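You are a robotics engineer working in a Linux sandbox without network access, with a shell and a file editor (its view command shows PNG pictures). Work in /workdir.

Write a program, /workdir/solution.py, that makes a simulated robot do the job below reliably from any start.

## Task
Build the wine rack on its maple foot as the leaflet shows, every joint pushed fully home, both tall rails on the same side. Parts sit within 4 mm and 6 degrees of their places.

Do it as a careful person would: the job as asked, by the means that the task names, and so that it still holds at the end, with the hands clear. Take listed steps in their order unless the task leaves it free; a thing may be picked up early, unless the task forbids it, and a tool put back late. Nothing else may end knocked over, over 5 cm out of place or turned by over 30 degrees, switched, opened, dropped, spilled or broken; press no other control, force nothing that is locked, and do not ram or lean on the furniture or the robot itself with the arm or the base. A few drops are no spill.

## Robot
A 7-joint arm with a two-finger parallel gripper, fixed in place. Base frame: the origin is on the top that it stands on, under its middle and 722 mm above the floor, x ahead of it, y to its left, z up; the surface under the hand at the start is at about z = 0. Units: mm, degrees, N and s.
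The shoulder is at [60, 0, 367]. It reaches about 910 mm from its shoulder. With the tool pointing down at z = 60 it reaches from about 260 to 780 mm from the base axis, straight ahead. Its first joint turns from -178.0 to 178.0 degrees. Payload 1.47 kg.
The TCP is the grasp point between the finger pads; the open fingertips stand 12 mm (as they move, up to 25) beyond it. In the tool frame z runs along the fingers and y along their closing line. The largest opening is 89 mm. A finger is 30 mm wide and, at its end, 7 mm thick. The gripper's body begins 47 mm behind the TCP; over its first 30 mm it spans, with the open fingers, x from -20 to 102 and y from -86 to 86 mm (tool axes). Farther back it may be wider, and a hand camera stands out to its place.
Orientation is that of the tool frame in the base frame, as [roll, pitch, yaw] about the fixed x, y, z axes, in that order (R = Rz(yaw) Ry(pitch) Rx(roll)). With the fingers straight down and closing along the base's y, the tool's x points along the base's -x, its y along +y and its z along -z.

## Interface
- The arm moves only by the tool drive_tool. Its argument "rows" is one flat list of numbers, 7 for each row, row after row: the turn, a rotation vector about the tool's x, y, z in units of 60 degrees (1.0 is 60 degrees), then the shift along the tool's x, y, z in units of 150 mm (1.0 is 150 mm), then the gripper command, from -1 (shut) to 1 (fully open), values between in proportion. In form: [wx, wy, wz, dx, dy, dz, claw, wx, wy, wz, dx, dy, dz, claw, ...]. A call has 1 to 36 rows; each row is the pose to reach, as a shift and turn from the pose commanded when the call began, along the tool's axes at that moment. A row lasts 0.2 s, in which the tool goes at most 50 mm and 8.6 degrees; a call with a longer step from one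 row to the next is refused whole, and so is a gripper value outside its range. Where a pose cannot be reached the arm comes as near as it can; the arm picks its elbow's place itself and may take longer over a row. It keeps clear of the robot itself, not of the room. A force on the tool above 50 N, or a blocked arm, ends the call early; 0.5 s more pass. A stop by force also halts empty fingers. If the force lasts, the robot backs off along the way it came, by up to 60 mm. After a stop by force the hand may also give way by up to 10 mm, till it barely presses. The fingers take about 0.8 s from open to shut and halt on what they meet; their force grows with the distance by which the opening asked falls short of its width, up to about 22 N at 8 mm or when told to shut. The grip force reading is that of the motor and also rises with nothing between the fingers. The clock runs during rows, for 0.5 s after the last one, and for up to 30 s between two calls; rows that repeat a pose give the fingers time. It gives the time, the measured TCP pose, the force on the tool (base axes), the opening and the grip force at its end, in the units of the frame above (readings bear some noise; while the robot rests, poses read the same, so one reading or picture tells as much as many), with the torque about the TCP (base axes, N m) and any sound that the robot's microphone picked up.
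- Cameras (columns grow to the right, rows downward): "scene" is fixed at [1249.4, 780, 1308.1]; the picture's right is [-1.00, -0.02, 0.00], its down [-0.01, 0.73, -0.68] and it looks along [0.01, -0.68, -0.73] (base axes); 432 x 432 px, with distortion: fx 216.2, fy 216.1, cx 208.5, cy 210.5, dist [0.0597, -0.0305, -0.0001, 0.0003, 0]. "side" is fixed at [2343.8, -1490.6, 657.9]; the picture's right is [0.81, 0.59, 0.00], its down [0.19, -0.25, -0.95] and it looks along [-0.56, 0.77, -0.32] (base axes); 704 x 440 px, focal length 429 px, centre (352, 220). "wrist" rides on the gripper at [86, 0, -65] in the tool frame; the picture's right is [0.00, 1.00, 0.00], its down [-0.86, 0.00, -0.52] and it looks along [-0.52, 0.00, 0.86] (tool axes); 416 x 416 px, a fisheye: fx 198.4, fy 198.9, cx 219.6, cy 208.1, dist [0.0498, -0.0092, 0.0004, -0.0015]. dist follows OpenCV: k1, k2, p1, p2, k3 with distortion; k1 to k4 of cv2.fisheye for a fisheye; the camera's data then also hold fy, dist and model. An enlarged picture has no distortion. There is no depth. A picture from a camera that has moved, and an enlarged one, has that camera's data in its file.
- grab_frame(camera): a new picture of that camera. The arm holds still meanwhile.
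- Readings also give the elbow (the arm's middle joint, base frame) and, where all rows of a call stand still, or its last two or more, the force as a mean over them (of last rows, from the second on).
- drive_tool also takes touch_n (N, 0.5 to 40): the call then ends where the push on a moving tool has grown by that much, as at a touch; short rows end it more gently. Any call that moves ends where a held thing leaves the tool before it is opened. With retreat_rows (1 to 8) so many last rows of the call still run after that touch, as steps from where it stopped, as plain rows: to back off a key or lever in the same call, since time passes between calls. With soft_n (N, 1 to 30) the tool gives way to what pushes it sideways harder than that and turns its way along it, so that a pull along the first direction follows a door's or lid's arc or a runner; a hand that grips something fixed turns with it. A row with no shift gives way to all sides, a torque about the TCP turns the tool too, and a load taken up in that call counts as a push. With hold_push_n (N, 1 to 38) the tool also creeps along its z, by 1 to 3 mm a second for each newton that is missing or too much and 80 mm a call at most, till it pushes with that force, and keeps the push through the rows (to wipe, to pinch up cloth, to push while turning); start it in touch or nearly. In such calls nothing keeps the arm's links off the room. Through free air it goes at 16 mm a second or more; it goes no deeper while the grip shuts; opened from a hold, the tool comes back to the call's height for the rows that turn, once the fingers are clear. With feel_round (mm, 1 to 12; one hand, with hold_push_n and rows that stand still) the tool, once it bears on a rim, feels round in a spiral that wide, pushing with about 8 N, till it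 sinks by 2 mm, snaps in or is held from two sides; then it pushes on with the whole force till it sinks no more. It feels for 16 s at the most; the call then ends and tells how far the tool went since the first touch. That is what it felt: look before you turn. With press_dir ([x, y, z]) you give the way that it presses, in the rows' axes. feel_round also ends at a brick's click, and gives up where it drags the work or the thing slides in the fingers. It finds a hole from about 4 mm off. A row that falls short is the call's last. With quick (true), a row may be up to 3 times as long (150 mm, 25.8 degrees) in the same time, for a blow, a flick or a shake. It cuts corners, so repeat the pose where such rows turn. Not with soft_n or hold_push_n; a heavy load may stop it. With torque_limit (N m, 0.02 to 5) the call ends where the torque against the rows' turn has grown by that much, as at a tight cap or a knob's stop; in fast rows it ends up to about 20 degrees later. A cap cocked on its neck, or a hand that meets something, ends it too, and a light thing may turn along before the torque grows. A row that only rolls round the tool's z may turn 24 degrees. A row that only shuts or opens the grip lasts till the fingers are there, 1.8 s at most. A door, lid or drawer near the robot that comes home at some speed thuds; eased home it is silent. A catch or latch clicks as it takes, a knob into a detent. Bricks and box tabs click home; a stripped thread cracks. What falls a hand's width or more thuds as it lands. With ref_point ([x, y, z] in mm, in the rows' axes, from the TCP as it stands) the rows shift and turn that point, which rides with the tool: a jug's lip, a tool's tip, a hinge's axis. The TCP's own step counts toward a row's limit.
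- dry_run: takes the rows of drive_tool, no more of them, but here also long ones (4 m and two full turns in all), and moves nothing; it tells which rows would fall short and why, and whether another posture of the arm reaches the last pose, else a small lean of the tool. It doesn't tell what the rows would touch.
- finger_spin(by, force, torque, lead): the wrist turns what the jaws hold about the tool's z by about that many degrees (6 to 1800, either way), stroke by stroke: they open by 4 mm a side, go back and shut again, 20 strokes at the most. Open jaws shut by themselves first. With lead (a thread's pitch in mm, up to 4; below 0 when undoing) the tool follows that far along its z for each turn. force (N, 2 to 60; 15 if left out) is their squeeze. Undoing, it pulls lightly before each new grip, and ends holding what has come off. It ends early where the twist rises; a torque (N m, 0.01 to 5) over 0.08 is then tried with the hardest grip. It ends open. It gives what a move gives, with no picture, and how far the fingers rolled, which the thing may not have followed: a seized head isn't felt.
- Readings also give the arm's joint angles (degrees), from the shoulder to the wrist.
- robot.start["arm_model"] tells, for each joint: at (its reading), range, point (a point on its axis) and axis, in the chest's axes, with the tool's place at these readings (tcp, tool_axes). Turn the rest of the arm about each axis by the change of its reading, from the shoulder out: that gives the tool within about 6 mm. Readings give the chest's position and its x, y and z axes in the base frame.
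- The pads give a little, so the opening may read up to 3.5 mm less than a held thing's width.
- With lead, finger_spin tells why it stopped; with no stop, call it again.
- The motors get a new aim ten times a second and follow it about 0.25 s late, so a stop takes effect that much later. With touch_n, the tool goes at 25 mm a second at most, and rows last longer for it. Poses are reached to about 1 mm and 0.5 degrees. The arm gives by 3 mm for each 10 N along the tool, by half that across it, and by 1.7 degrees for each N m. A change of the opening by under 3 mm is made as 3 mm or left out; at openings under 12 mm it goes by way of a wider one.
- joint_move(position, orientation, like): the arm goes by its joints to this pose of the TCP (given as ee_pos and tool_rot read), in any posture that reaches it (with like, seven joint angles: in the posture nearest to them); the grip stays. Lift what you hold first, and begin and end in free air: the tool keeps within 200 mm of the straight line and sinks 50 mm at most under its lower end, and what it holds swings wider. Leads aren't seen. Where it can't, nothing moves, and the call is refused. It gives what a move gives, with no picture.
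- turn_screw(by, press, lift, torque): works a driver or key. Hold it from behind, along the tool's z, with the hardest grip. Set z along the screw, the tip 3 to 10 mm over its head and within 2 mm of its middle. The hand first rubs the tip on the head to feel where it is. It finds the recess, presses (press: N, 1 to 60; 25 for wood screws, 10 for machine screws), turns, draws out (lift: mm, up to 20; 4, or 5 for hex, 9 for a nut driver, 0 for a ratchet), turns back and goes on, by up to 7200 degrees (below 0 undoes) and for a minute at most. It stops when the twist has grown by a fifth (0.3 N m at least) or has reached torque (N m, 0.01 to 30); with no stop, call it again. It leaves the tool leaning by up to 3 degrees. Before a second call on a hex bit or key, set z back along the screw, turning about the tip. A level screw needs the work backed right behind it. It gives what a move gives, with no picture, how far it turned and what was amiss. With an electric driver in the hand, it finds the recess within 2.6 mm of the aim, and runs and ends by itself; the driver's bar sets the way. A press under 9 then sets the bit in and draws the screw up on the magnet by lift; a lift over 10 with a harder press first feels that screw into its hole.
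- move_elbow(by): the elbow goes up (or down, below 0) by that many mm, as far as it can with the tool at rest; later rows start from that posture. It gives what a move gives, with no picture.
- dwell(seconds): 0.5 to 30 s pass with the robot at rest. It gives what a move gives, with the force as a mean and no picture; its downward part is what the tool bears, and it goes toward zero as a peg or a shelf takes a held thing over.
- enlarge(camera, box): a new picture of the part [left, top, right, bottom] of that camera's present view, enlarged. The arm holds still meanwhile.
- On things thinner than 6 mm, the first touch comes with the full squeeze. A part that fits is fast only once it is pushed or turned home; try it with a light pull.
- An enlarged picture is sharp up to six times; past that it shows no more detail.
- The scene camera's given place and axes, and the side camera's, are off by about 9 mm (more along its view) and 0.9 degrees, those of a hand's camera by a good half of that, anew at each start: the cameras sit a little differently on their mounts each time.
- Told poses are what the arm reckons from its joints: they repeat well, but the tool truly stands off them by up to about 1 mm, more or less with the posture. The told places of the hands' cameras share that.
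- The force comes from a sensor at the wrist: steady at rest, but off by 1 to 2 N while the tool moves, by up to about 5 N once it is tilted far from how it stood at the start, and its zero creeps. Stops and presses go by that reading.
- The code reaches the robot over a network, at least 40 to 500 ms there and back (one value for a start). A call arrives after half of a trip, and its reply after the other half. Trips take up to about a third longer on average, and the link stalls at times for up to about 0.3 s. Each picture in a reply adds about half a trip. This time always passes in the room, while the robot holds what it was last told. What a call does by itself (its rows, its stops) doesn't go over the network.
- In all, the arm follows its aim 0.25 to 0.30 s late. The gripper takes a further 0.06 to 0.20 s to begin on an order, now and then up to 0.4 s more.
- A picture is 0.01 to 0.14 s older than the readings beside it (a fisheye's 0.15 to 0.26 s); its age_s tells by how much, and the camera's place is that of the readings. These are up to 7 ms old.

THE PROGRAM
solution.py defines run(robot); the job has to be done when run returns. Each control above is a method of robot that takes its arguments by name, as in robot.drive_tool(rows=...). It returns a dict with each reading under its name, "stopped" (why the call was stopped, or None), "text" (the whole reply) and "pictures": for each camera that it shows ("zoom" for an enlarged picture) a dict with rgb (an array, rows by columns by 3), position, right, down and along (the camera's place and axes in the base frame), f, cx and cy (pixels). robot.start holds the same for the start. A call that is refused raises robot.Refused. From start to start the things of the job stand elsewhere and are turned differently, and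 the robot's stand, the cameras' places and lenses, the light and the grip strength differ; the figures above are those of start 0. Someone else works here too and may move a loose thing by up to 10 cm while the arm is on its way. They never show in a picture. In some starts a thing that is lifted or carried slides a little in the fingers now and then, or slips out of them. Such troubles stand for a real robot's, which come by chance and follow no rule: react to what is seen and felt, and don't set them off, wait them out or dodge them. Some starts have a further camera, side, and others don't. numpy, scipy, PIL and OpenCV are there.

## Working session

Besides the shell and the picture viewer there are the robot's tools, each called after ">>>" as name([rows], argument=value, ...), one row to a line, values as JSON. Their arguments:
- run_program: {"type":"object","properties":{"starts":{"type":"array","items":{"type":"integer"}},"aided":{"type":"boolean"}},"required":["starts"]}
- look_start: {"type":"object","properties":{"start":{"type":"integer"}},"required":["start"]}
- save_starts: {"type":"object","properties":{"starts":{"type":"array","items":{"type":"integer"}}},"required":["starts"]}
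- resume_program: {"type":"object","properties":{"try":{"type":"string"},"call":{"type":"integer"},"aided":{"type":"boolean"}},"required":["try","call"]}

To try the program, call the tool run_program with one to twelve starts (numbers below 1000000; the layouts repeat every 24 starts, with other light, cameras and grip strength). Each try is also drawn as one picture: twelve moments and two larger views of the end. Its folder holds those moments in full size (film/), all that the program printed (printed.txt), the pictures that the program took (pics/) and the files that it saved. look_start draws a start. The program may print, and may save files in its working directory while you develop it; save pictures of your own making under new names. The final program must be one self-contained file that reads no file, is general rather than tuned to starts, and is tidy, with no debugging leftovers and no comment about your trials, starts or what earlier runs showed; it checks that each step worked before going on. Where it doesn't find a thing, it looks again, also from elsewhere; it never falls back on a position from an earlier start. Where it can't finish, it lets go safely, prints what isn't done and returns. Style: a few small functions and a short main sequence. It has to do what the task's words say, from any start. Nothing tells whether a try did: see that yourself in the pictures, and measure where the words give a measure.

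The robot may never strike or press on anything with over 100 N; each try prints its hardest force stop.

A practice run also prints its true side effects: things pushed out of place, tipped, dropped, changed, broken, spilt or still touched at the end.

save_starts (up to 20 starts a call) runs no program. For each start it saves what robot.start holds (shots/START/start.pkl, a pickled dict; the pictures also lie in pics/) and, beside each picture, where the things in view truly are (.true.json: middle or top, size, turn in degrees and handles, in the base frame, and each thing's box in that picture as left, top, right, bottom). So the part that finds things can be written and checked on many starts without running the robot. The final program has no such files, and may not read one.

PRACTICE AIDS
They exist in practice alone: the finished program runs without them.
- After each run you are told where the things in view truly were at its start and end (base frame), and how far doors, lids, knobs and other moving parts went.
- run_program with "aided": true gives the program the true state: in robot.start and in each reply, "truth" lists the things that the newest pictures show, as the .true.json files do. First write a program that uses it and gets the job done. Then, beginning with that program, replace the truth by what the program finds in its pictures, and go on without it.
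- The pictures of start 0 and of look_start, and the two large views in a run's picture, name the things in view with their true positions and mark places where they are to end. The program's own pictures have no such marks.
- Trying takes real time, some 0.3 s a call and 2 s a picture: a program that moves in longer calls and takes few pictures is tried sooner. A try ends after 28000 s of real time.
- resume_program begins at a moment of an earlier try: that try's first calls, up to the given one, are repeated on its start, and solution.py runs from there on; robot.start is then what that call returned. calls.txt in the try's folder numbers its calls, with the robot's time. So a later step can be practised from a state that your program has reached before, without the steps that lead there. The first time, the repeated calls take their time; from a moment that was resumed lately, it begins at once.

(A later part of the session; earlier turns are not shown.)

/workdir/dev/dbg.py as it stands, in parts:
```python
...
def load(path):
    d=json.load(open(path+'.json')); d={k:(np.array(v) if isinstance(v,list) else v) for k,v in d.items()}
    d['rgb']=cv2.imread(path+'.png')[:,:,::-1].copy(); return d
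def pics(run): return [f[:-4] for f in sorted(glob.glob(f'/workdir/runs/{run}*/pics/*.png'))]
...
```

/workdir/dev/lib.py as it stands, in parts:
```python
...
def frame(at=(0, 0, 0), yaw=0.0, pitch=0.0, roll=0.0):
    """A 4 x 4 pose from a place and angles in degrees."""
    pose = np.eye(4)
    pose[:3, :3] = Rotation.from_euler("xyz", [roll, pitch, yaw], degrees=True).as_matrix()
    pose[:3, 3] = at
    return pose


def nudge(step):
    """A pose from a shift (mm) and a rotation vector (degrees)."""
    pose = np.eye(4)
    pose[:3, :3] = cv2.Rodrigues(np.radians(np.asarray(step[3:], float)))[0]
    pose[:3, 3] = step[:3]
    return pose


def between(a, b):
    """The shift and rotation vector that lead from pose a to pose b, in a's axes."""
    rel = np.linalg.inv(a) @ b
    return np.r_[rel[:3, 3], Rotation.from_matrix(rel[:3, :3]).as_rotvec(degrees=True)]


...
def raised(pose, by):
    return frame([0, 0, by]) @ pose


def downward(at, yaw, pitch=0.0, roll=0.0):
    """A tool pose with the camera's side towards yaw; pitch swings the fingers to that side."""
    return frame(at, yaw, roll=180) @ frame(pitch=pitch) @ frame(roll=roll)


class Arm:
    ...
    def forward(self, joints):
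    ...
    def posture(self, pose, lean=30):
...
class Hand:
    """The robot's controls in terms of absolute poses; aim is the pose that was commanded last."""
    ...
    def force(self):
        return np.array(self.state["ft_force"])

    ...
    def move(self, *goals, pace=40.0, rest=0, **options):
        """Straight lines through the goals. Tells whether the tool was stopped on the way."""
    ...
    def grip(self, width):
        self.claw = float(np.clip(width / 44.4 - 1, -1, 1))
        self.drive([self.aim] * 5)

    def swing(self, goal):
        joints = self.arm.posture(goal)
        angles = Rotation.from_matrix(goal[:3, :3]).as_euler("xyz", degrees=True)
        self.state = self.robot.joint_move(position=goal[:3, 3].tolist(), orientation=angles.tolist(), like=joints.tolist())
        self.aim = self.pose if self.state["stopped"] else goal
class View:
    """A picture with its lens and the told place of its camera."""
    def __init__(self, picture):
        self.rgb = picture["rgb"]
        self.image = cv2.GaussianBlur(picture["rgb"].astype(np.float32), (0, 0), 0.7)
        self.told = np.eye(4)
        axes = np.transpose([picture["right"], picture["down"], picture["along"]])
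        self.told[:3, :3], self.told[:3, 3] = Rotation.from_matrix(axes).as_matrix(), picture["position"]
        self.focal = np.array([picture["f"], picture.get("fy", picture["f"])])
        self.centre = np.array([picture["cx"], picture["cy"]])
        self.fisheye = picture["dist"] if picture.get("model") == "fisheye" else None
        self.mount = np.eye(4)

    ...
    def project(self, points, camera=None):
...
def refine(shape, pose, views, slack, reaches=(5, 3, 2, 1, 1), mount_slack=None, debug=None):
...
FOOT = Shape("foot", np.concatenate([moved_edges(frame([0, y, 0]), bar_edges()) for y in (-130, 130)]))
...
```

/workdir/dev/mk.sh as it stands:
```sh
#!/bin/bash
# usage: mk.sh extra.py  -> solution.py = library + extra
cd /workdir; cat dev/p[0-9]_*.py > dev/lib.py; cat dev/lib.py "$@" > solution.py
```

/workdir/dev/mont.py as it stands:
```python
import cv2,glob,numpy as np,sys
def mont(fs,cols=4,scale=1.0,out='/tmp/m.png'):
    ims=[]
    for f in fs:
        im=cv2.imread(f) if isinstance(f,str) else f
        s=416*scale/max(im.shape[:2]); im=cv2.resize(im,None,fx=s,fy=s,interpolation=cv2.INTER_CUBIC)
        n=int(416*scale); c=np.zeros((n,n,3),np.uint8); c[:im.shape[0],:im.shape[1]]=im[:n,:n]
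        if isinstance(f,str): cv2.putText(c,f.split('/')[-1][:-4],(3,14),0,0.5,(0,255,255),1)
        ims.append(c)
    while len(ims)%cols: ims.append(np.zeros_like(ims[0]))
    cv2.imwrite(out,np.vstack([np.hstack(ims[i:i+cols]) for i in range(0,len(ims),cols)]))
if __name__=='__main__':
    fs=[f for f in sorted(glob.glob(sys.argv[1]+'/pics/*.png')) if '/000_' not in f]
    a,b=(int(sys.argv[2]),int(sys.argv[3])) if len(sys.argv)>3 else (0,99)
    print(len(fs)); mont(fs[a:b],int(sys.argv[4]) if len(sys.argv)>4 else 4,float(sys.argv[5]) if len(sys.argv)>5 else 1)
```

>>> run_program(starts=[2,0,1])

```text
start 2: the program ran to its end; ended at 87 s after 80 calls; force stops 0; side effects: none; picture: runs/014_start2/film.png
truly, at the start (base frame, mm): tall notched rail middle [375.0, -585.0, 45.0], turned 180.0 degrees; low scalloped rail middle [375.0, -641.0, 35.0], turned 180.0 degrees; notched maple runner middle [375.0, -200.0, 25.0], turned 90.0 degrees; tall notched rail middle [375.0, -697.0, 45.0], turned 180.0 degrees; low scalloped rail middle [375.0, -753.0, 35.0], turned 180.0 degrees; notched maple runner middle [375.0, -143.0, 25.0], turned 90.0 degrees; turned walnut post middle [480.0, -22.0, 89.0], turned 90.0 degrees; red finial middle [522.0, -10.0, 27.0], turned -174.0 degrees; turned walnut post middle [410.0, -22.0, 89.0], turned 90.0 degrees; red finial middle [239.0, -179.0, 27.0], turned 2.0 degrees; turned walnut post middle [340.0, -22.0, 89.0], turned 90.0 degrees; red finial middle [386.0, -71.0, 27.0], turned 140.0 degrees; turned walnut post middle [270.0, -22.0, 89.0], turned 90.0 degrees; red finial middle [281.0, 22.0, 15.0], turned -147.0 degrees; maple rack foot middle [345.0, -390.0, 25.0], turned 90.0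 degrees; wine rack parts board middle [375.0, -390.0, 15.0], turned 90.0 degrees
truly, at the end (base frame, mm): tall notched rail middle [375.0, -585.0, 45.0], turned 180.0 degrees; low scalloped rail middle [375.0, -641.0, 35.0], turned 180.0 degrees; notched maple runner middle [375.0, -200.0, 25.0], turned 90.0 degrees; tall notched rail middle [375.0, -697.0, 45.0], turned 180.0 degrees; low scalloped rail middle [375.0, -753.0, 35.0], turned 180.0 degrees; notched maple runner middle [375.0, -143.0, 25.0], turned 90.0 degrees; turned walnut post middle [480.0, -22.0, 89.0], turned 90.0 degrees; turned walnut post middle [410.0, -22.0, 89.0], turned 90.0 degrees; red finial middle [239.0, -179.0, 27.0], turned 2.0 degrees; turned walnut post middle [340.0, -22.0, 89.0], turned 90.0 degrees; red finial middle [386.0, -71.0, 27.0], turned 140.0 degrees; turned walnut post middle [270.0, -22.0, 89.0], turned 90.0 degrees; red finial middle [281.0, 22.0, 15.0], turned -147.0 degrees; maple rack foot middle [345.0, -390.0, 25.0], turned 90.0 degrees; wine rack parts board middle [375.0, -390.0, 15.0], turned 90.0 degrees; wine rack leaflet middle [3.0, -417.0, 133.0], turned 101.0 degrees

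cand [ 345.  -382.5   12. ] 0.0 0.3558659255504608 [ 344.04 -385.51    7.69] -0.09255706070361659 0.8333333333333334
view       [344.2, -385.9, 202.5] [-180.0, 0.1, -153.8] F [-0.1, -0.2, 0.0] w 88.8 [11.5, 30.5, -69.6, 122.5, 37.1, 52.3, 73.8] [231.2, -15.0, 610.1] | None | 
view       [343.8, -385.4, 201.9] [179.9, 0.0, -98.5] F [0.2, -0.2, 0.1] w 88.8 [11.1, 29.8, -69.0, 122.7, 36.2, 51.8, 19.1] [229.1, -17.0, 611.8] | None | 
view       [344.0, -385.3, 201.8] [-180.0, 0.0, -53.5] F [-0.1, -0.6, -0.1] w 88.8 [10.5, 29.0, -68.2, 122.9, 35.3, 51.2, -25.2] [226.1, -19.0, 614.1] | None | 
view       [344.3, -385.2, 201.7] [-180.0, -0.1, -8.5] F [-0.2, -0.3, 0.1] w 88.8 [9.7, 27.9, -67.0, 123.0, 34.0, 50.6, -69.4] [221.1, -21.9, 616.0] | None | 
view       [343.9, -385.4, 201.9] [179.9, -0.1, 46.3] F [0.2, -0.3, 0.1] w 88.8 [10.0, 28.4, -67.6, 123.0, 34.6, 50.9, -124.7] [223.0, -21.2, 615.1] | None | 
view       [343.8, -385.6, 142.0] [179.9, 0.2, -89.9] F [0.0, -0.3, 0.1] w 88.8 [2.2, 34.8, -57.7, 123.5, 42.9, 45.2, 6.4] [252.0, -37.1, 592.1] | None | 
view       [344.2, -385.9, 271.6] [-179.9, -0.4, -89.8] F [-0.2, -0.4, -0.1] w 88.8 [21.5, 26.5, -82.4, 119.0, 30.4, 60.5, 13.8] [206.0, 2.2, 626.2] | None | 
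view       [433.7, -385.8, 201.6] [179.8, 0.2, -90.3] F [-0.2, -0.3, -0.3] w 88.8 [4.4, 36.3, -58.0, 108.6, 36.9, 56.6, 19.9] [258.9, -28.9, 586.9] | None | 
view       [293.4, -385.4, 202.1] [-179.9, -0.1, -90.2] F [0.2, -0.5, -0.1] w 88.8 [11.4, 21.9, -72.0, 129.8, 29.2, 46.8, 10.1] [192.1, -24.0, 632.9] | None | 
view       [343.7, -295.1, 201.7] [179.9, -0.2, -90.3] F [0.2, -0.6, -0.2] w 88.8 [42.6, 24.7, -89.4, 137.9, 34.4, 47.3, 18.6] [185.8, 45.3, 632.9] | None | 
view       [344.2, -455.9, 201.8] [179.9, 0.0, -90.0] F [0.3, -0.4, 0.2] w 88.8 [-9.1, 34.7, -55.9, 109.0, 34.8, 55.4, 8.7] [242.0, -73.0, 591.0] | None | 
view       [344.2, -385.6, 181.7] [-179.7, -25.0, -90.3] F [-0.4, -0.3, -0.5] w 88.8 [26.8, 31.5, -70.0, 140.5, 39.9, 14.9, 16.7] [233.1, 32.2, 607.1] | None | 
view       [343.7, -385.3, 182.1] [-179.8, 24.9, -89.8] F [0.2, -0.7, -0.2] w 88.8 [-19.0, 39.7, -49.9, 100.3, 38.8, 81.9, 6.1] [248.9, -107.1, 571.0] | None | 
view       [344.0, -385.7, 182.3] [-155.0, -0.1, -90.0] F [0.1, -0.5, 0.1] w 88.8 [4.8, 25.3, -67.1, 131.9, 69.8, 47.6, -22.0] [207.0, -36.1, 623.1] | None | 
view       [343.8, -386.0, 182.0] [154.8, 0.0, -90.2] F [-0.1, -0.4, -0.4] w 88.8 [-0.6, 38.0, -52.4, 107.8, 11.0, 64.6, 33.2] [265.1, -43.9, 578.0] | None |

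start 0: the program ran to its end; ended at 93 s after 80 calls; force stops 0; side effects: none; picture: runs/014_start0/film.png
truly, at the start (base frame, mm): tall notched rail middle [375.0, -585.0, 45.0], turned 180.0 degrees; low scalloped rail middle [375.0, -641.0, 35.0], turned 180.0 degrees; notched maple runner middle [346.0, -203.0, 25.0], turned -91.0 degrees; tall notched rail middle [375.0, -697.0, 45.0], turned 180.0 degrees; low scalloped rail middle [375.0, -753.0, 35.0], turned 180.0 degrees; notched maple runner middle [375.0, -143.0, 25.0], turned 90.0 degrees; turned walnut post middle [480.0, -22.0, 89.0], turned 90.0 degrees; red finial middle [249.0, -63.0, 27.0], turned 15.0 degrees; turned walnut post middle [410.0, -22.0, 89.0], turned 90.0 degrees; red finial middle [526.0, -158.0, 27.0], turned -174.0 degrees; turned walnut post middle [340.0, -22.0, 89.0], turned 90.0 degrees; turned walnut post middle [270.0, -22.0, 89.0], turned 90.0 degrees; red finial middle [156.0, -116.0, 12.0], turned 25.0 degrees; wine rack leaflet middle [38.0, -415.0, 133.0], turned 107.0 degrees; maple rack foot middle [345.0, -390.0, 25.0], turned 90.0 degrees
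truly, at the end (base frame, mm): tall notched rail middle [375.0, -585.0, 45.0], turned 180.0 degrees; low scalloped rail middle [375.0, -641.0, 35.0], turned 180.0 degrees; notched maple runner middle [346.0, -203.0, 25.0], turned -91.0 degrees; tall notched rail middle [375.0, -697.0, 45.0], turned 180.0 degrees; low scalloped rail middle [375.0, -753.0, 35.0], turned 180.0 degrees; notched maple runner middle [375.0, -143.0, 25.0], turned 90.0 degrees; turned walnut post middle [480.0, -22.0, 89.0], turned 90.0 degrees; red finial middle [249.0, -63.0, 27.0], turned 15.0 degrees; turned walnut post middle [410.0, -22.0, 89.0], turned 90.0 degrees; turned walnut post middle [340.0, -22.0, 89.0], turned 90.0 degrees; red finial middle [455.0, -85.0, 27.0], turned 143.0 degrees; turned walnut post middle [270.0, -22.0, 89.0], turned 90.0 degrees; red finial middle [156.0, -116.0, 12.0], turned 25.0 degrees; maple rack foot middle [345.0, -390.0, 25.0], turned 90.0 degrees; wine rack parts board middle [375.0, -390.0, 15.0], turned 90.0 degrees; wine rack leaflet middle [38.0, -415.0, 133.0], turned 107.0 degrees
7889 0.4594594594594595
cand [ 345. -125.   12.] 0.0 0.29902225732803345 [ 347.22 -124.12   13.69] -0.5377082360100437 0.6673228346456693
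view       [344.6, -386.0, 202.6] [-179.8, 0.1, -153.7] F [0.0, 0.0, 0.0] w 88.8 [11.6, 30.5, -69.6, 122.6, 37.3, 52.1, 73.6] [231.0, -15.0, 610.0] | None | 
view       [344.0, -385.6, 202.2] [-179.8, 0.1, -98.4] F [-0.2, 0.1, -0.1] w 88.8 [11.2, 30.0, -69.2, 122.7, 36.7, 52.0, 18.6] [228.9, -16.9, 610.9] | None | 
view       [344.4, -385.3, 202.0] [-179.9, 0.1, -53.4] F [-0.1, 0.0, 0.1] w 88.8 [10.6, 29.3, -68.4, 122.7, 35.7, 51.6, -25.6] [226.9, -18.1, 612.9] | None | 
view       [344.1, -385.7, 202.2] [-179.9, 0.0, -8.5] F [0.1, -0.1, 0.2] w 88.8 [8.9, 27.3, -66.2, 122.9, 33.1, 50.4, -68.8] [218.9, -24.1, 618.1] | None | 
view       [343.8, -385.7, 202.2] [-180.0, 0.0, 46.4] F [-0.1, 0.0, 0.1] w 88.8 [10.1, 28.6, -67.7, 122.8, 34.7, 51.1, -124.8] [224.1, -20.0, 615.0] | None | 
view       [344.3, -385.8, 141.9] [-179.9, 0.1, -90.2] F [-0.1, 0.0, 0.1] w 88.8 [2.4, 34.8, -57.8, 123.6, 43.4, 45.0, 6.3] [251.9, -36.0, 592.0] | None | 
view       [344.2, -385.8, 272.6] [-180.0, -0.2, -90.1] F [0.0, 0.0, 0.1] w 88.8 [21.3, 26.5, -82.3, 118.8, 30.3, 60.9, 14.3] [206.9, 0.8, 626.0] | None | 
view       [434.3, -385.8, 201.5] [179.9, 0.1, -90.5] F [0.0, 0.2, 0.0] w 88.8 [4.3, 36.1, -57.8, 108.7, 36.8, 56.3, 20.1] [257.9, -30.0, 587.1] | None | 
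view       [293.8, -385.6, 201.9] [-179.9, -0.2, -90.5] F [0.1, 0.2, 0.1] w 88.8 [11.4, 21.9, -71.9, 129.8, 29.1, 46.8, 10.4] [191.9, -24.1, 632.9] | None | 
view       [344.5, -295.1, 201.3] [-180.0, -0.2, -90.5] F [-0.2, 0.1, 0.0] w 88.8 [42.7, 20.6, -89.0, 138.4, 29.6, 45.0, 22.5] [171.8, 32.0, 641.0] | None | 
view       [344.4, -455.7, 202.1] [-179.9, 0.0, -90.4] F [-0.5, -0.1, 0.4] w 88.8 [-9.1, 34.6, -55.9, 109.0, 35.0, 55.3, 9.0] [241.1, -73.2, 591.1] | None | 
view       [344.5, -385.3, 181.8] [180.0, -24.9, -90.4] F [0.2, 0.0, 0.1] w 88.8 [26.9, 31.6, -70.2, 140.3, 38.9, 15.4, 17.8] [232.9, 32.0, 607.0] | None | 
view       [344.2, -385.9, 182.2] [179.9, 24.9, -90.4] F [0.0, 0.0, 0.1] w 88.8 [-18.9, 40.0, -50.0, 100.0, 39.0, 82.0, 6.6] [248.9, -108.0, 570.1] | None | 
view       [343.9, -385.3, 181.9] [-154.9, 0.2, -90.3] F [0.0, 0.0, 0.3] w 88.8 [4.8, 25.3, -67.1, 131.9, 69.9, 47.7, -21.7] [206.8, -36.1, 623.0] | None | 
view       [344.1, -385.3, 181.6] [155.0, -0.2, -90.2] F [0.1, 0.2, 0.1] w 88.8 [-0.6, 37.5, -52.2, 108.2, 10.8, 64.2, 33.5] [263.9, -44.0, 579.9] | None |

start 1: the program ran to its end; ended at 99 s after 80 calls; force stops 0; side effects: pressed on leaflet shelves with the arm or base; picture: runs/014_start1/film.png
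truly, at the start (base frame, mm): tall notched rail middle [679.0, -148.0, 45.0], turned -135.0 degrees; low scalloped rail middle [755.0, -185.0, 35.0], turned -135.0 degrees; notched maple runner middle [587.0, 159.0, 25.0], turned -143.0 degrees; tall notched rail middle [758.0, -228.0, 45.0], turned -135.0 degrees; low scalloped rail middle [798.0, -267.0, 35.0], turned -135.0 degrees; notched maple runner middle [365.0, 99.0, 25.0], turned 125.0 degrees; turned walnut post middle [355.0, 324.0, 89.0], turned 135.0 degrees; red finial middle [440.0, 287.0, 27.0], turned 121.0 degrees; turned walnut post middle [305.0, 274.0, 89.0], turned 135.0 degrees; red finial middle [247.0, 153.0, 27.0], turned 56.0 degrees; turned walnut post middle [256.0, 225.0, 89.0], turned 135.0 degrees; red finial middle [300.0, 180.0, 27.0], turned 135.0 degrees; turned walnut post middle [206.0, 175.0, 89.0], turned 135.0 degrees; red finial middle [274.0, 105.0, 27.0], turned 53.0 degrees; maple rack foot middle [520.0, -32.0, 25.0], turned 135.0 degrees; wine rack parts board middle [541.0, -11.0, 15.0], turned 135.0 degrees
truly, at the end (base frame, mm): tall notched rail middle [679.0, -148.0, 45.0], turned -135.0 degrees; low scalloped rail middle [755.0, -185.0, 35.0], turned -135.0 degrees; notched maple runner middle [587.0, 159.0, 25.0], turned -143.0 degrees; tall notched rail middle [758.0, -228.0, 45.0], turned -135.0 degrees; low scalloped rail middle [798.0, -267.0, 35.0], turned -135.0 degrees; notched maple runner middle [365.0, 99.0, 25.0], turned 125.0 degrees; turned walnut post middle [355.0, 324.0, 89.0], turned 135.0 degrees; red finial middle [440.0, 287.0, 27.0], turned 121.0 degrees; turned walnut post middle [305.0, 274.0, 89.0], turned 135.0 degrees;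 red finial middle [247.0, 153.0, 27.0], turned 56.0 degrees; turned walnut post middle [256.0, 225.0, 89.0], turned 135.0 degrees; red finial middle [300.0, 180.0, 27.0], turned 135.0 degrees; turned walnut post middle [206.0, 175.0, 89.0], turned 135.0 degrees; red finial middle [274.0, 105.0, 27.0], turned 53.0 degrees; maple rack foot middle [520.0, -32.0, 25.0], turned 135.0 degrees; wine rack parts board middle [541.0, -11.0, 15.0], turned 135.0 degrees
34.4] F [1.9, -0.6, 0.1] w 88.8 [-57.2, -26.4, 40.5, 126.6, 44.1, 66.0, -0.7] [37.0, 98.0, 647.1] | the arm was blocked (forearm on something outside); the commanded pose is now the measured one | time: 46.3
view       [508.1, 5.2, 420.3] [-152.8, -6.0, -34.9] F [2.0, -0.5, 0.3] w 88.8 [-58.8, -27.2, 40.9, 126.4, 46.2, 67.7, -1.5] [38.0, 101.9, 646.0] | the arm was blocked (forearm on something outside); the commanded pose is now the measured one | time: 51.4
view       [510.5, 11.2, 427.5] [-150.6, -5.1, -34.9] F [1.9, -0.5, 0.1] w 88.8 [-57.9, -26.4, 39.8, 125.6, 47.5, 68.6, -1.4] [38.1, 98.0, 647.0] | the arm was blocked (forearm on something outside); the commanded pose is now the measured one | time: 56.6
view       [509.5, 9.1, 429.3] [-149.4, -4.7, -35.1] F [1.8, -0.4, 0.6] w 88.8 [-59.0, -26.8, 39.6, 125.8, 49.0, 69.7, -2.5] [38.9, 99.0, 646.9] | the arm was blocked (forearm on something outside); the commanded pose is now the measured one | time: 61.8
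view       [501.8, 4.8, 400.5] [-153.5, -1.3, -38.5] F [1.9, -0.5, 0.2] w 88.8 [-59.6, -25.9, 42.1, 127.6, 45.5, 68.0, 2.9] [43.9, 98.0, 648.0] | the arm was blocked (forearm on something outside); the commanded pose is now the measured one | time: 70.0
view       [505.1, 3.8, 407.9] [-151.0, -0.5, -38.5] F [2.1, -0.3, -0.2] w 88.8 [-60.7, -25.3, 41.6, 126.7, 47.6, 69.5, 1.6] [46.9, 94.9, 649.1] | the arm was blocked (forearm on something outside); the commanded pose is now the measured one | time: 75.2
view       [506.6, 4.0, 407.7] [-149.4, 0.1, -39.1] F [2.2, -0.6, 0.1] w 88.8 [-61.4, -25.2, 41.8, 127.0, 49.4, 69.7, 0.9] [48.1, 95.0, 648.8] | the arm was blocked (forearm on something outside); the commanded pose is now the measured one | time: 80.3
view       [509.3, 8.2, 416.1] [-147.3, 1.6, -38.3] F [2.0, -0.6, 0.0] w 88.8 [-62.8, -24.3, 42.2, 125.4, 50.9, 72.3, 0.4] [52.1, 92.0, 650.0] | the arm was blocked (forearm on something outside); the commanded pose is now the measured one | time: 86.1
view       [511.4, 13.0, 420.4] [-144.3, 1.6, -37.2] F [2.2, -0.5, 0.2] w 88.8 [-63.6, -24.5, 42.1, 125.7, 54.1, 73.4, -2.2] [53.1, 92.8, 649.9] | the arm was blocked (forearm on something outside); the commanded pose is now the measured one | time: 91.3
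view       [510.3, 15.2, 423.8] [-143.7, 3.1, -37.0] F [2.3, -0.5, 0.3] w 88.8 [-64.4, -24.0, 42.4, 124.8, 54.4, 75.2, -1.7] [56.1, 91.0, 650.8] | the arm was blocked (forearm on something outside); the commanded pose is now the measured one | time: 96.3
```

```bash
cd /workdir; cat > dev/t6.py <<'EOF'
import sys; sys.path.insert(0,'/workdir/dev')
from lib import *
from dbg import *
np.set_printoptions(precision=2,suppress=True,linewidth=200)
for run in ('014_start2','014_start0'):
    fs=[f for f in pics(run) if '/000_' not in f][1:]
    groups=[fs[i:i+3] for i in range(0,len(fs),3)]
    obs=[]
    for g in groups:
        w,a,b=[View(load(f)) for f in g]
        p,s=refine(FOOT,frame([345,-390,12]),[a,b],[8,8,8,2,2,2],(7,5,3,2,1,1,1))
        q,s2=refine(FOOT,p,[w],[8,8,8,2,2,2],(2,1,1,1))
        print(between(frame([345,-390,12]),p),'%.2f'%s,' wide-zoom',between(p,q),'%.2f'%s2)
        obs.append((w.told,np.linalg.inv(w.told)@p))
    def res(x):
        return np.concatenate([between(frame([345,-390,12])@nudge(x[6:]),t@nudge(x[:6])@c)*[1,1,1,4,4,4] for t,c in obs])
    f=least_squares(res,np.zeros(12),loss='soft_l1',f_scale=0.5); print('mount',f.x[:6],'foot',f.x[6:]); print(f.fun.reshape(-1,6)/[1,1,1,4,4,4])
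EOF
python3 dev/t6.py
```

```text
[ 2.75  1.13 -2.33 -0.29 -0.26 -0.45] 0.95  wide-zoom [-0.11 -0.84 -0.32  0.12 -0.06  0.  ] 0.94
[ 2.17  2.81 -2.49  0.18 -0.46 -0.41] 0.97  wide-zoom [ 0.35 -0.31  0.06 -0.06  0.07 -0.05] 0.95
[ 0.53  3.28 -2.76  0.59 -0.39 -0.43] 0.96  wide-zoom [ 0.73 -0.24 -0.28  0.07 -0.2  -0.11] 0.96
[-1.22  2.91 -2.6   0.51 -0.09 -0.41] 0.97  wide-zoom [ 0.57  0.37 -0.06 -0.13 -0.32 -0.02] 0.96
[-1.52  0.74 -2.61  0.21  0.24 -0.43] 0.97  wide-zoom [ 0.24  0.58 -0.5  -0.07  0.06  0.  ] 0.97
[ 1.36  2.62 -2.49  0.37 -0.56 -0.42] 0.87  wide-zoom [ 0.09 -0.    0.24 -0.02  0.03 -0.04] 0.86
[ 2.78  3.15 -2.75  0.28 -0.45 -0.38] 0.99  wide-zoom [ 0.63 -0.51  0.55  0.    0.24 -0.12] 0.97
[ 2.04  3.48 -3.54  0.25 -0.5  -0.44] 0.94  wide-zoom [ 0.57 -0.14  0.51 -0.06 -0.24 -0.02] 0.95
[ 1.99  2.63 -1.95  0.19 -0.39 -0.39] 0.96  wide-zoom [ 0.42 -0.36 -0.09 -0.1   0.1  -0.06] 0.95
[ 0.86  2.97 -2.52  0.05 -0.41 -0.41] 0.99  wide-zoom [ 0.74 -0.46 -1.22  0.64 -0.01  0.09] 0.91
[ 2.5   3.51 -2.58  0.32 -0.39 -0.42] 0.94  wide-zoom [ 0.66 -0.44  0.24 -0.02 -0.19 -0.1 ] 0.96
[ 1.28  2.51 -3.27  0.22 -0.55 -0.23] 0.97  wide-zoom [ 0.58 -0.67  0.76  0.1   0.03 -0.04] 0.94
[ 1.58  3.4  -4.19  1.46 -0.41 -0.62] 0.94  wide-zoom [-0.6   0.65 -4.76  1.72 -0.34 -0.59] 0.99
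[ 1.64  3.53 -2.51  0.52 -0.49 -0.41] 0.86  wide-zoom [ 0.39 -0.15  0.8  -0.11 -0.01 -0.06] 0.83
[ 1.86  2.81 -3.06  0.23 -0.52 -0.38] 0.87  wide-zoom [ 0.5  -0.39 -0.43 -0.03  0.11 -0.09] 0.85
mount [-0.88 -0.89 -1.02  0.12  0.47 -0.02] foot [ 0.61  1.27 -2.41  0.15 -0.08 -0.16]
[[-0.03  0.21  0.29 -0.14  0.1  -0.02]
 [ 0.03 -0.05  0.15 -0.03  0.03  0.01]
 [-0.03 -0.21 -0.09  0.11 -0.05 -0.  ]
 [-0.22  0.1   0.08 -0.06 -0.06  0.01]
 [ 0.07 -0.12  0.06 -0.13 -0.04 -0.01]
 [-0.1  -0.33  0.16  0.1  -0.08 -0.  ]
 [ 0.4  -0.06 -0.11  0.01  0.03  0.04]
 [ 0.15  0.   -0.27 -0.01 -0.02 -0.02]
 [ 0.11 -0.21  0.36 -0.08  0.09  0.03]
 [-0.62 -0.11  0.31 -0.22  0.07  0.02]
 [ 0.29  0.44 -0.08  0.05  0.09  0.  ]
 [-0.7  -0.29 -0.03 -0.05  0.    0.  ]
 [ 0.27  0.39 -2.16  1.19 -0.07 -0.06]
 [-0.22  0.2   0.13  0.15 -0.01 -0.06]
 [ 0.21  0.14 -0.46  0.08 -0.05  0.06]]
[ 1.39 -3.86 -0.15  0.22 -0.58 -0.24] 1.00  wide-zoom [-0.05 -0.82 -0.56  0.14 -0.04 -0.02] 1.00
[ 3.42 -0.99 -0.37  0.76 -0.23 -0.19] 1.00  wide-zoom [ 0.43 -0.39 -0.38 -0.05 -0.01 -0.05] 0.99
[ 2.33  1.84 -0.57  0.8   0.13 -0.22] 1.00  wide-zoom [ 0.55 -0.16 -0.36 -0.01 -0.1  -0.06] 1.00
[ 0.12  3.23 -0.38  0.25  0.42 -0.19] 1.00  wide-zoom [ 0.41  0.21 -0.18  0.16 -0.07 -0.05] 1.00
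[-3.08  1.89 -0.6  -0.3   0.3  -0.17] 1.00  wide-zoom [-0.2   0.67 -0.67 -0.02  0.06 -0.07] 0.99
[ 3.27 -1.02 -0.39  0.82 -0.15 -0.2 ] 0.90  wide-zoom [ 0.25 -0.2  -0.18 -0.14  0.15 -0.08] 0.93
[ 3.51  0.34 -0.49  0.85 -0.11 -0.17] 1.00  wide-zoom [ 0.7  -0.4   0.05 -0.13  0.16 -0.09] 0.99
[ 3.45 -0.07 -0.7   0.76 -0.28 -0.24] 0.98  wide-zoom [ 0.29 -0.36 -0.39 -0.07  0.09 -0.02] 0.98
[ 3.4  -0.61 -0.26  0.79 -0.13 -0.13] 0.97  wide-zoom [ 0.54 -0.39 -0.52 -0.08 -0.04 -0.09] 0.98
[ 2.97 -0.11 -1.13  0.43 -0.21 -0.23] 1.00  wide-zoom [ 0.67 -0.5  -1.4   0.65 -0.05  0.05] 1.00
[ 3.52 -0.16  0.34  0.82 -0.08 -0.17] 1.00  wide-zoom [ 0.61 -0.56 -0.17 -0.13 -0.06 -0.09] 0.99
[ 2.98 -0.09  0.25  0.75 -0.14 -0.14] 0.99  wide-zoom [ 0.59 -0.56  0.22  0.02 -0.08 -0.05] 0.99
[ 3.5  -0.22 -2.65  1.43 -0.14 -0.17] 0.99  wide-zoom [-0.37  0.17 -3.6   1.31 -0.5  -0.43] 1.00
[ 2.51 -0.57  1.09  0.75 -0.14  0.04] 0.86  wide-zoom [ 0.37 -0.25 -0.1   0.05 -0.17 -0.02] 0.85
[ 3.29 -1.11 -1.81  0.76 -0.24 -0.44] 0.87  wide-zoom [-0.03 -0.32 -0.55 -0.18 -0.07  0.04] 0.86
mount [ 3.37  2.31  1.11  0.61  0.08 -0.03] foot [-0.35 -0.46 -1.06  0.17 -0.11 -0.13]
[[-0.02 -0.16  0.27 -0.18  0.1  -0.05]
 [ 0.12 -0.13  0.06 -0.01  0.03  0.  ]
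 [-0.19 -0.01 -0.14  0.11 -0.08 -0.03]
 [ 0.07  0.02  0.03 -0.06 -0.06  0.  ]
 [ 0.05 -0.09 -0.22 -0.07 -0.04  0.02]
 [-0.01 -0.06  0.05  0.04  0.01 -0.01]
 [ 0.11 -0.09 -0.04  0.06  0.05  0.02]
 [ 0.12  0.18 -0.18 -0.02 -0.11 -0.04]
 [ 0.07 -0.21  0.13  0.01  0.04  0.06]
 [-0.26  0.24  0.27 -0.35 -0.04 -0.03]
 [ 0.11  0.18  0.04  0.04  0.09  0.02]
 [-0.4   0.02 -0.02 -0.03  0.05  0.03]
 [ 0.28  0.41 -1.36  0.65  0.    0.04]
 [-0.21  0.07  0.11 -0.    0.03 -0.03]
 [ 0.05 -0.31  0.17  0.06 -0.07  0.  ]]
```

```bash
cd /workdir; sed -i 's/self.centre = np.array(\[picture\["cx"\], picture\["cy"\]\])/self.centre = np.array([picture["cx"], picture["cy"]]) - 0.5/' dev/p1_vision.py; cat dev/p[0-9]_*.py > dev/lib.py; python3 dev/t6.py | grep -E "wide|mount" | cut -c1-120 | sed -n '1,5p;16,21p;32p'
cat > dev/e3.py <<'EOF'


def say(h,tag):
    s=h.state; print('%-7s'%tag,s['ee_pos'],'F',s['ft_force'],'M',s['moment'],'w',s['grip_width'],s['stopped'] or '', [l for l in s['text'].split('\n') if 'sound' in l or 'click' in l] or '')
def snap(h,point=None,size=140):
    h.robot.dwell(seconds=0.5)
    v=View(h.robot.grab_frame(camera='wrist')['pictures']['wrist'])
    if point is None: return
    for p in np.reshape(point,(-1,3)):
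        c=np.clip(v.project(np.array(p,float)),size/2,416-size/2)
        h.robot.enlarge(camera='wrist',box=[int(c[0]-size/2),int(c[1]-size/2),int(c[0]+size/2),int(c[1]+size/2)])
def run(robot):
    h=Hand(robot); np.set_printoptions(precision=2,suppress=True,linewidth=200)
    h.move(raised(h.aim,10))
    h.swing(downward([450,-230,300],-20))
    h.swing(downward([410,-125,200],-90,-45)); h.move(downward([410,-115,140],-90,-45)); snap(h,[[410,-22,140],[410,-22,70],[386,-71,27]],110)
    h.move(downward([410,-125,230],-90,-45))
    for px,hole in ((480,[438,-520]),(410,[252,-520])):
        g=downward([px,-22,151],0)
        h.swing(raised(g,120)); h.grip(30)
        h.move(raised(g,45)); h.move(g,touch_n=5); say(h,'at post')
        h.grip(0); say(h,'gripped')
        h.move(raised(g,25),pace=8); say(h,'lifted')
        h.move(raised(g,120)); say(h,'up')
        t=downward([*hole,151+24],-90)
        h.swing(raised(t,110)); h.move(raised(t,12)); say(h,'hover'); snap(h,[[*hole,60]],90)
        h.move(raised(t,-30),touch_n=3); say(h,'touch')
        for k in range(12):
            h.move(raised(h.aim,-2)); say(h,'z %.1f'%h.aim[2,3])
            if h.force[2]>28: break
        top=h.aim
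        for k in range(8):
            h.move(raised(h.aim,2.5)); say(h,'pull %.1f'%h.aim[2,3])
            if h.force[2]<-4: break
        h.move(top); h.move(raised(top,8)); h.grip(30); h.move(raised(h.aim,130)); snap(h,[[*hole,100]],90)
EOF
dev/mk.sh dev/e3.py
```

```text
[ 2.92  1.64 -2.36 -0.28 -0.3  -0.42] 0.97  wide-zoom [-0.   -0.43  0.    0.22 -0.08  0.03] 0.94
[ 1.74  3.34 -2.4   0.13 -0.46 -0.44] 0.97  wide-zoom [ 0.18 -0.11  0.26  0.11  0.16  0.02] 0.94
[-0.01  3.35 -2.51  0.51 -0.38 -0.44] 0.97  wide-zoom [ 0.33 -0.2  -0.27  0.15 -0.09 -0.04] 0.96
[-1.64  2.49 -2.12  0.44 -0.09 -0.44] 0.97  wide-zoom [ 0.24  0.2  -0.23 -0.14 -0.2   0.05] 0.96
[-1.48  0.11 -2.58  0.32  0.21 -0.4 ] 0.98  wide-zoom [ 0.25  0.27 -0.21 -0.3   0.09  0.02] 0.97
mount [-1.3  -1.37 -1.15  0.1   0.47 -0.02] foot [ 0.61  1.26 -2.35  0.14 -0.09 -0.17]
[ 1.66 -3.37 -0.23  0.26 -0.59 -0.18] 1.00  wide-zoom [-0.04 -0.42 -0.21  0.22 -0.08 -0.02] 1.00
[ 3.01 -0.46 -0.29  0.73 -0.24 -0.21] 1.00  wide-zoom [ 0.25 -0.19 -0.19  0.08  0.07  0.02] 0.99
[ 1.76  1.92 -0.3   0.7   0.13 -0.24] 1.00  wide-zoom [ 0.17 -0.14 -0.35  0.12  0.02  0.  ] 1.00
[-0.31  2.84  0.1   0.14  0.45 -0.19] 1.00  wide-zoom [ 0.09  0.02 -0.38  0.2   0.01 -0.  ] 1.00
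[-3.16  1.3  -0.61 -0.26  0.33 -0.17] 1.00  wide-zoom [-0.07  0.32 -0.36 -0.19  0.03 -0.02] 0.99
mount [ 2.93  1.87  1.05  0.61  0.09 -0.04] foot [-0.37 -0.49 -1.1   0.15 -0.1  -0.12]
```

>>> run_program(starts=[2])

```text
start 2: the program ran to its end; ended at 119 s after 88 calls; force stops 0; side effects: none; picture: runs/015_start2/film.png
truly, at the start (base frame, mm): tall notched rail middle [375.0, -585.0, 45.0], turned 180.0 degrees; low scalloped rail middle [375.0, -641.0, 35.0], turned 180.0 degrees; notched maple runner middle [375.0, -200.0, 25.0], turned 90.0 degrees; tall notched rail middle [375.0, -697.0, 45.0], turned 180.0 degrees; low scalloped rail middle [375.0, -753.0, 35.0], turned 180.0 degrees; notched maple runner middle [375.0, -143.0, 25.0], turned 90.0 degrees; turned walnut post middle [480.0, -22.0, 89.0], turned 90.0 degrees; red finial middle [522.0, -10.0, 27.0], turned -174.0 degrees; turned walnut post middle [410.0, -22.0, 89.0], turned 90.0 degrees; red finial middle [239.0, -179.0, 27.0], turned 2.0 degrees; turned walnut post middle [340.0, -22.0, 89.0], turned 90.0 degrees; red finial middle [386.0, -71.0, 27.0], turned 140.0 degrees; turned walnut post middle [270.0, -22.0, 89.0], turned 90.0 degrees; red finial middle [281.0, 22.0, 15.0], turned -147.0 degrees; maple rack foot middle [345.0, -390.0, 25.0], turned 90.0 degrees; wine rack parts board middle [375.0, -390.0, 15.0], turned 90.0 degrees
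truly, at the end (base frame, mm): tall notched rail middle [375.0, -585.0, 45.0], turned 180.0 degrees; low scalloped rail middle [375.0, -641.0, 35.0], turned 180.0 degrees; notched maple runner middle [375.0, -200.0, 25.0], turned 90.0 degrees; tall notched rail middle [375.0, -697.0, 45.0], turned 180.0 degrees; low scalloped rail middle [375.0, -753.0, 35.0], turned 180.0 degrees; notched maple runner middle [375.0, -143.0, 25.0], turned 90.0 degrees; turned walnut post middle [439.0, -521.0, 97.0], turned 1.0 degrees; red finial middle [522.0, -10.0, 27.0], turned -174.0 degrees; turned walnut post middle [252.0, -521.0, 97.0], turned 0.0 degrees; red finial middle [239.0, -179.0, 27.0], turned 2.0 degrees; turned walnut post middle [340.0, -22.0, 89.0], turned 90.0 degrees; turned walnut post middle [270.0, -22.0, 89.0], turned 90.0 degrees; maple rack foot middle [345.0, -391.0, 25.0], turned 90.0 degrees; wine rack leaflet middle [3.0, -417.0, 133.0], turned 101.0 degrees; wine rack parts board middle [375.0, -390.0, 15.0], turned 90.0 degrees
 13.6] M [-0.12, 0.13, 0.02] w 9.9  
pull 149.6 [439.2, -523.5, 157.4] F [-1.2, -1.0, 10.1] M [-0.11, 0.07, 0.02] w 9.9  
pull 152.1 [439.0, -521.9, 157.3] F [-0.1, -0.7, 6.5] M [-0.05, -0.07, 0.0] w 9.9  
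pull 154.6 [439.0, -521.2, 157.4] F [-0.5, -1.3, 3.9] M [-0.07, 0.02, 0.0] w 9.9  
at post [410.1, -21.9, 151.4] F [-0.2, -0.6, -0.1] M [0.06, -0.03, 0.02] w 29.7  
gripped [409.9, -22.0, 151.1] F [-0.3, -0.4, -0.1] M [0.04, -0.04, 0.02] w 9.9  
lifted  [410.0, -21.7, 175.8] F [-0.1, -0.4, -0.6] M [0.04, -0.01, 0.0] w 9.9  
up      [416.7, -21.5, 247.2] F [-0.2, -0.6, -0.3] M [0.07, -0.03, 0.0] w 9.9 stopped in row 3: the arm was blocked (upper arm on something outside); the commanded pose is now the measured one 
hover   [252.3, -519.7, 187.0] F [0.0, -0.4, 0.1] M [0.06, 0.0, 0.01] w 9.9  
touch   [252.4, -519.7, 158.0] F [0.0, -0.8, 0.4] M [-0.02, -0.01, 0.01] w 9.9 stopped in row 2: the force on the tool changed by as much as was asked; the commanded pose now lies on the row's line, as far along as the tool got 
z 156.0 [252.5, -520.1, 157.9] F [-0.2, 0.4, 4.5] M [0.09, 0.03, 0.01] w 9.9  
z 154.0 [252.4, -520.1, 157.9] F [-0.3, 0.8, 7.6] M [0.15, 0.04, 0.01] w 9.9  
z 152.0 [252.4, -520.8, 158.1] F [-0.3, 1.4, 10.9] M [0.17, 0.06, 0.0] w 9.9  
z 150.0 [252.8, -522.3, 158.0] F [-0.9, 0.7, 12.5] M [0.01, 0.05, 0.03] w 9.9  
z 148.0 [252.5, -523.0, 158.1] F [-0.7, 1.4, 16.5] M [0.16, 0.05, 0.01] w 9.9  
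z 146.0 [252.7, -523.5, 158.0] F [-1.3, 1.2, 19.2] M [0.15, 0.08, 0.01] w 9.9  
z 144.0 [253.1, -524.6, 157.7] F [-1.0, 1.0, 20.6] M [0.11, 0.13, 0.01] w 9.9  
z 142.0 [253.0, -525.4, 157.4] F [-1.5, 1.4, 23.9] M [0.16, 0.09, 0.01] w 9.9  
z 140.0 [252.9, -526.0, 157.5] F [-1.5, 1.7, 26.7] M [0.25, 0.11, 0.01] w 9.9  
z 138.0 [253.1, -526.1, 157.7] F [-1.5, 2.6, 30.1] M [0.29, 0.14, 0.02] w 9.9  
pull 140.5 [253.0, -525.9, 157.7] F [-1.3, 1.5, 26.5] M [0.15, 0.1, 0.01] w 9.9  
pull 143.0 [253.1, -525.7, 157.7] F [-0.8, 0.2, 21.5] M [0.02, 0.09, 0.02] w 9.9  
pull 145.5 [252.9, -525.3, 157.8] F [-0.7, -0.6, 18.3] M [-0.07, 0.06, 0.03] w 9.9  
pull 148.0 [252.9, -523.9, 157.3] F [-0.7, -0.7, 13.8] M [-0.02, 0.04, 0.0] w 9.9  
pull 150.5 [252.9, -522.1, 157.2] F [-0.4, -0.5, 10.8] M [-0.07, 0.04, 0.01] w 9.9  
pull 153.0 [252.6, -521.1, 157.0] F [0.3, -0.9, 6.3] M [-0.09, 0.01, 0.01] w 9.9  
pull 155.5 [252.4, -520.7, 157.1] F [0.3, -1.4, 3.1] M [-0.09, -0.02, 0.02] w 9.9  
pull 158.0 [252.5, -519.8, 158.4] F [-0.2, 0.1, -0.2] M [0.04, -0.03, 0.01] w 9.9
```

```bash
cd /workdir; head -22 runs/015_start2/printed.txt | cut -c1-170; python3 dev/mont.py runs/015_start2 0 12 4 0.9
```

```text
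at post [480.2, -22.5, 150.8] F [0.6, -0.6, 0.0] M [0.08, 0.08, 0.0] w 29.9  
gripped [480.1, -22.3, 151.4] F [-0.2, -0.3, 0.1] M [0.04, -0.04, 0.01] w 9.9  
lifted  [480.2, -22.0, 176.2] F [0.2, -0.2, -0.2] M [0.02, 0.04, 0.0] w 9.9  
up      [479.3, -21.9, 271.1] F [0.2, -0.5, -0.4] M [0.07, 0.02, -0.01] w 9.9  
hover   [438.1, -519.7, 186.4] F [0.0, 0.0, -0.4] M [0.0, -0.01, 0.01] w 9.9  
touch   [438.1, -520.3, 158.6] F [-0.1, -0.8, 0.0] M [-0.05, 0.02, 0.0] w 9.9 stopped in row 2: the force on the tool changed by as much as was asked; the commanded pose 
z 156.6 [438.2, -520.6, 158.6] F [-0.9, 0.2, 3.2] M [0.06, 0.07, 0.01] w 9.9  
z 154.6 [438.2, -520.5, 158.6] F [-1.1, 0.6, 5.7] M [0.06, 0.09, 0.01] w 9.9  
z 152.6 [438.5, -520.8, 158.6] F [-1.5, 1.2, 8.7] M [0.13, 0.11, 0.01] w 9.9  
z 150.6 [438.8, -521.5, 158.4] F [-2.0, 1.5, 11.2] M [0.16, 0.15, 0.01] w 9.9  
z 148.6 [439.1, -522.4, 158.6] F [-2.4, 1.6, 13.7] M [0.17, 0.16, 0.01] w 9.9  
z 146.6 [439.0, -523.7, 158.6] F [-1.7, 1.3, 16.0] M [0.19, 0.21, 0.01] w 9.9  
z 144.6 [439.5, -524.2, 158.2] F [-2.5, 1.2, 18.4] M [0.16, 0.22, 0.01] w 9.9  
z 142.6 [439.5, -524.6, 157.5] F [-2.3, 0.5, 19.9] M [0.1, 0.25, 0.02] w 9.9  
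z 140.6 [439.6, -524.9, 157.5] F [-2.7, 1.5, 22.3] M [0.16, 0.3, 0.02] w 9.9  
z 138.6 [439.8, -525.3, 157.6] F [-3.5, 2.4, 25.4] M [0.25, 0.34, 0.0] w 9.9  
z 136.6 [439.8, -525.4, 157.6] F [-3.8, 2.7, 28.0] M [0.29, 0.38, 0.01] w 9.9  
z 134.6 [439.8, -526.0, 157.6] F [-4.2, 3.8, 31.1] M [0.39, 0.41, -0.02] w 9.9  
pull 137.1 [439.8, -526.1, 157.6] F [-3.7, 3.0, 28.2] M [0.3, 0.4, -0.01] w 9.9  
pull 139.6 [439.6, -525.8, 157.6] F [-2.8, 1.5, 23.9] M [0.12, 0.28, -0.01] w 9.9  
pull 142.1 [439.4, -525.5, 157.6] F [-2.4, 0.3, 20.7] M [0.01, 0.23, 0.0] w 9.9  
pull 144.6 [439.4, -524.5, 157.6] F [-1.7, -0.7, 16.2] M [-0.1, 0.16, 0.02] w 9.9  
12
```

View /tmp/m.png

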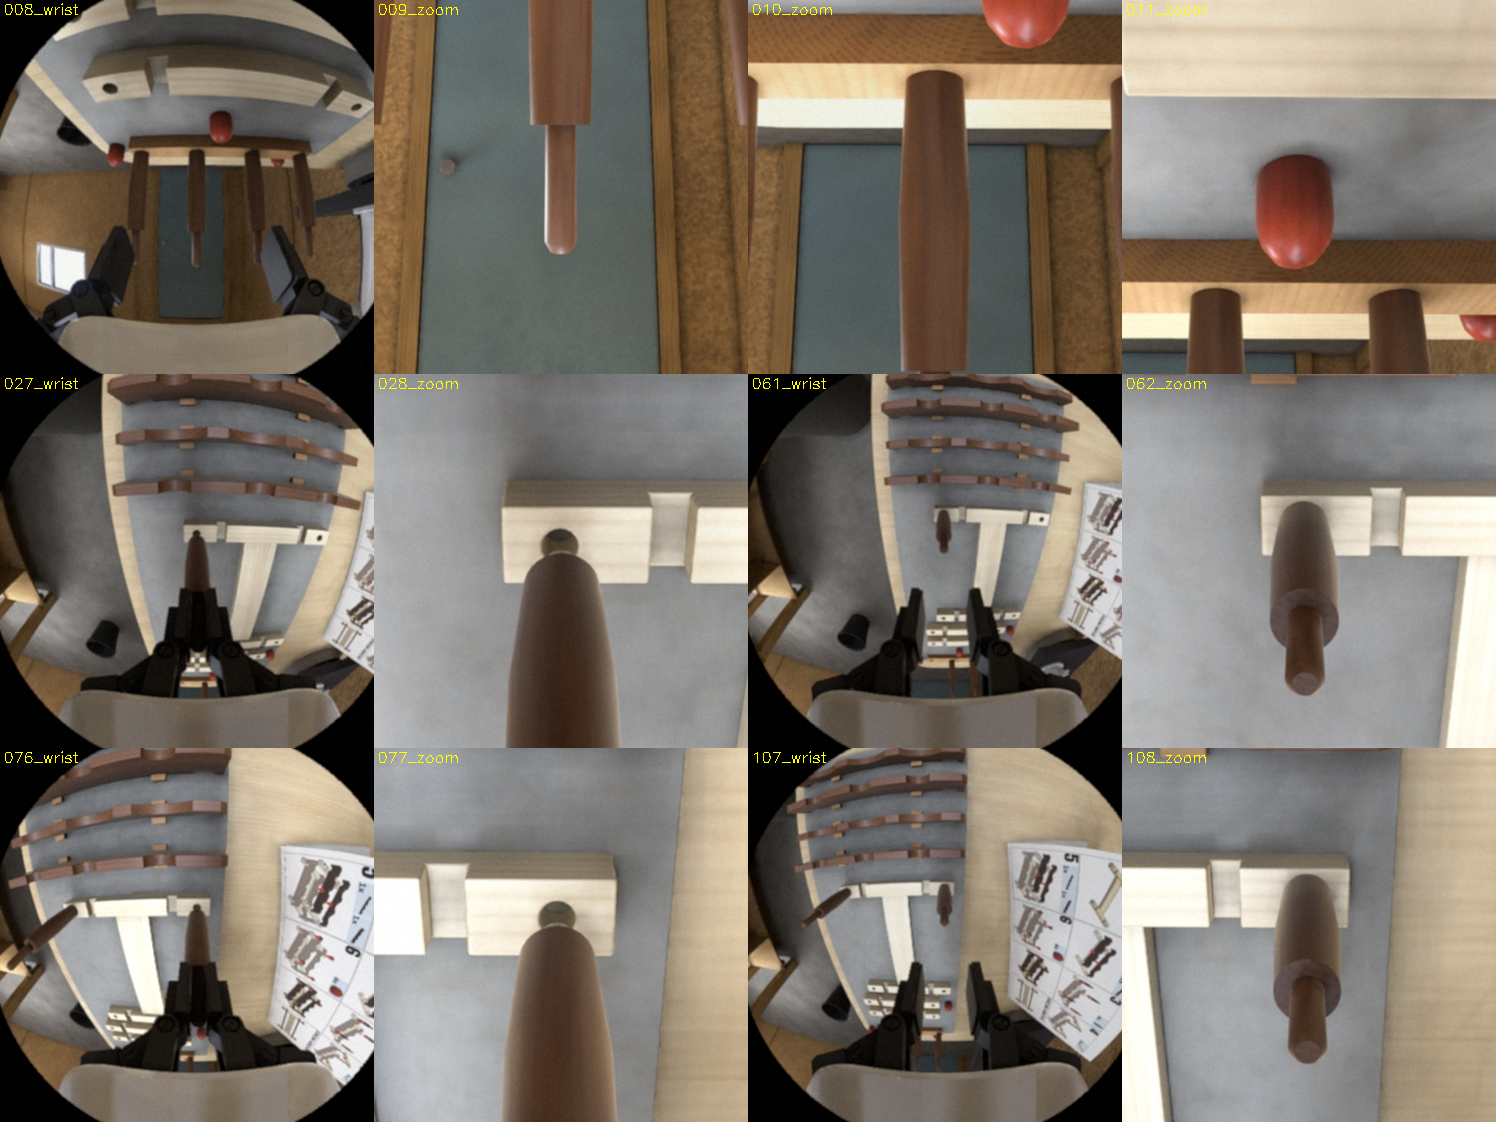

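```bash
cd /workdir; ls runs/015_start2 runs/015_start2/film; grep -n "" runs/015_start2/calls.txt | sed -n '48,60p' | cut -c1-220; python3 - <<'EOF'
import sys,pickle; sys.path.insert(0,'dev')
from lib import *
np.set_printoptions(precision=1,suppress=True,linewidth=200)
arm=Arm(pickle.load(open('shots/2/start.pkl','rb')))
for z in (151,200,247,271):
    j=arm.posture(downward([410,-22,z],0)); print(z,j,arm.forward(j)[1:])
print(arm.points,arm.axes,arm.limits)
EOF
```

```text
runs/015_start2:
calls.txt
film
film.png
pics
printed.txt
solution.py

runs/015_start2/film:
00_0s.png
01_10s.png
02_22s.png
03_33s.png
04_43s.png
05_53s.png
06_59s.png
07_71s.png
08_84s.png
09_95s.png
10_107s.png
11_119s.png
48:48 64.1 s dwell
49:49 64.4 s grab_frame
50:50 64.9 s enlarge
51:51 68.8 s joint_move
52:52 70.6 s drive_tool
53:53 71.8 s drive_tool
54:54 74.5 s drive_tool
55:55 76.7 s drive_tool
56:56 78.3 s drive_tool
57:57 81.1 s drive_tool
58:58 84.2 s joint_move
59:59 85.6 s drive_tool
60:60 86.9 s dwell
151 [ 91.6  29.8 -90.  149.9  48.8  41.4 -39. ] (array([108.6, 147.1, 621.1]), array([350.9,  25.8, 397.8]))
200 [-10.6 -10.4   7.2 151.4   2.   38.9  -5.1] (array([ 59.8,   6.7, 664.5]), array([334.3, -15.2, 446.7]))
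247 [  0.6 -16.5  -4.1 148.1  -1.5  48.5  -2.4] (array([ 26.9,  -4.1, 662.7]), array([334.2, -18.9, 493.4]))
271 [ -3.1 -19.   -0.4 145.9  -0.2  53.2  -3.5] (array([ 14.3,   2.2, 661. ]), array([334.2, -17.4, 517.7]))
[[  60.    -0.   366.9]
 [  60.    -0.   366.9]
 [  27.9   35.3  656. ]
 [  70.9    6.3  664.3]
 [ 344.4 -186.1  557.4]
 [ 344.4 -186.1  557.4]
 [ 406.2 -230.5  460.4]] [[ 0.   0.   1. ]
 [ 0.7  0.7  0. ]
 [-0.1  0.1  1. ]
 [ 0.6  0.8 -0. ]
 [ 0.7 -0.5 -0.5]
 [ 0.6  0.8  0. ]
 [ 0.   0.  -1. ]] [[-175. -116. -175.   -3. -175.  -95. -175.]
 [ 175.  118.  175.  181.  175.  178.  175.]]
```

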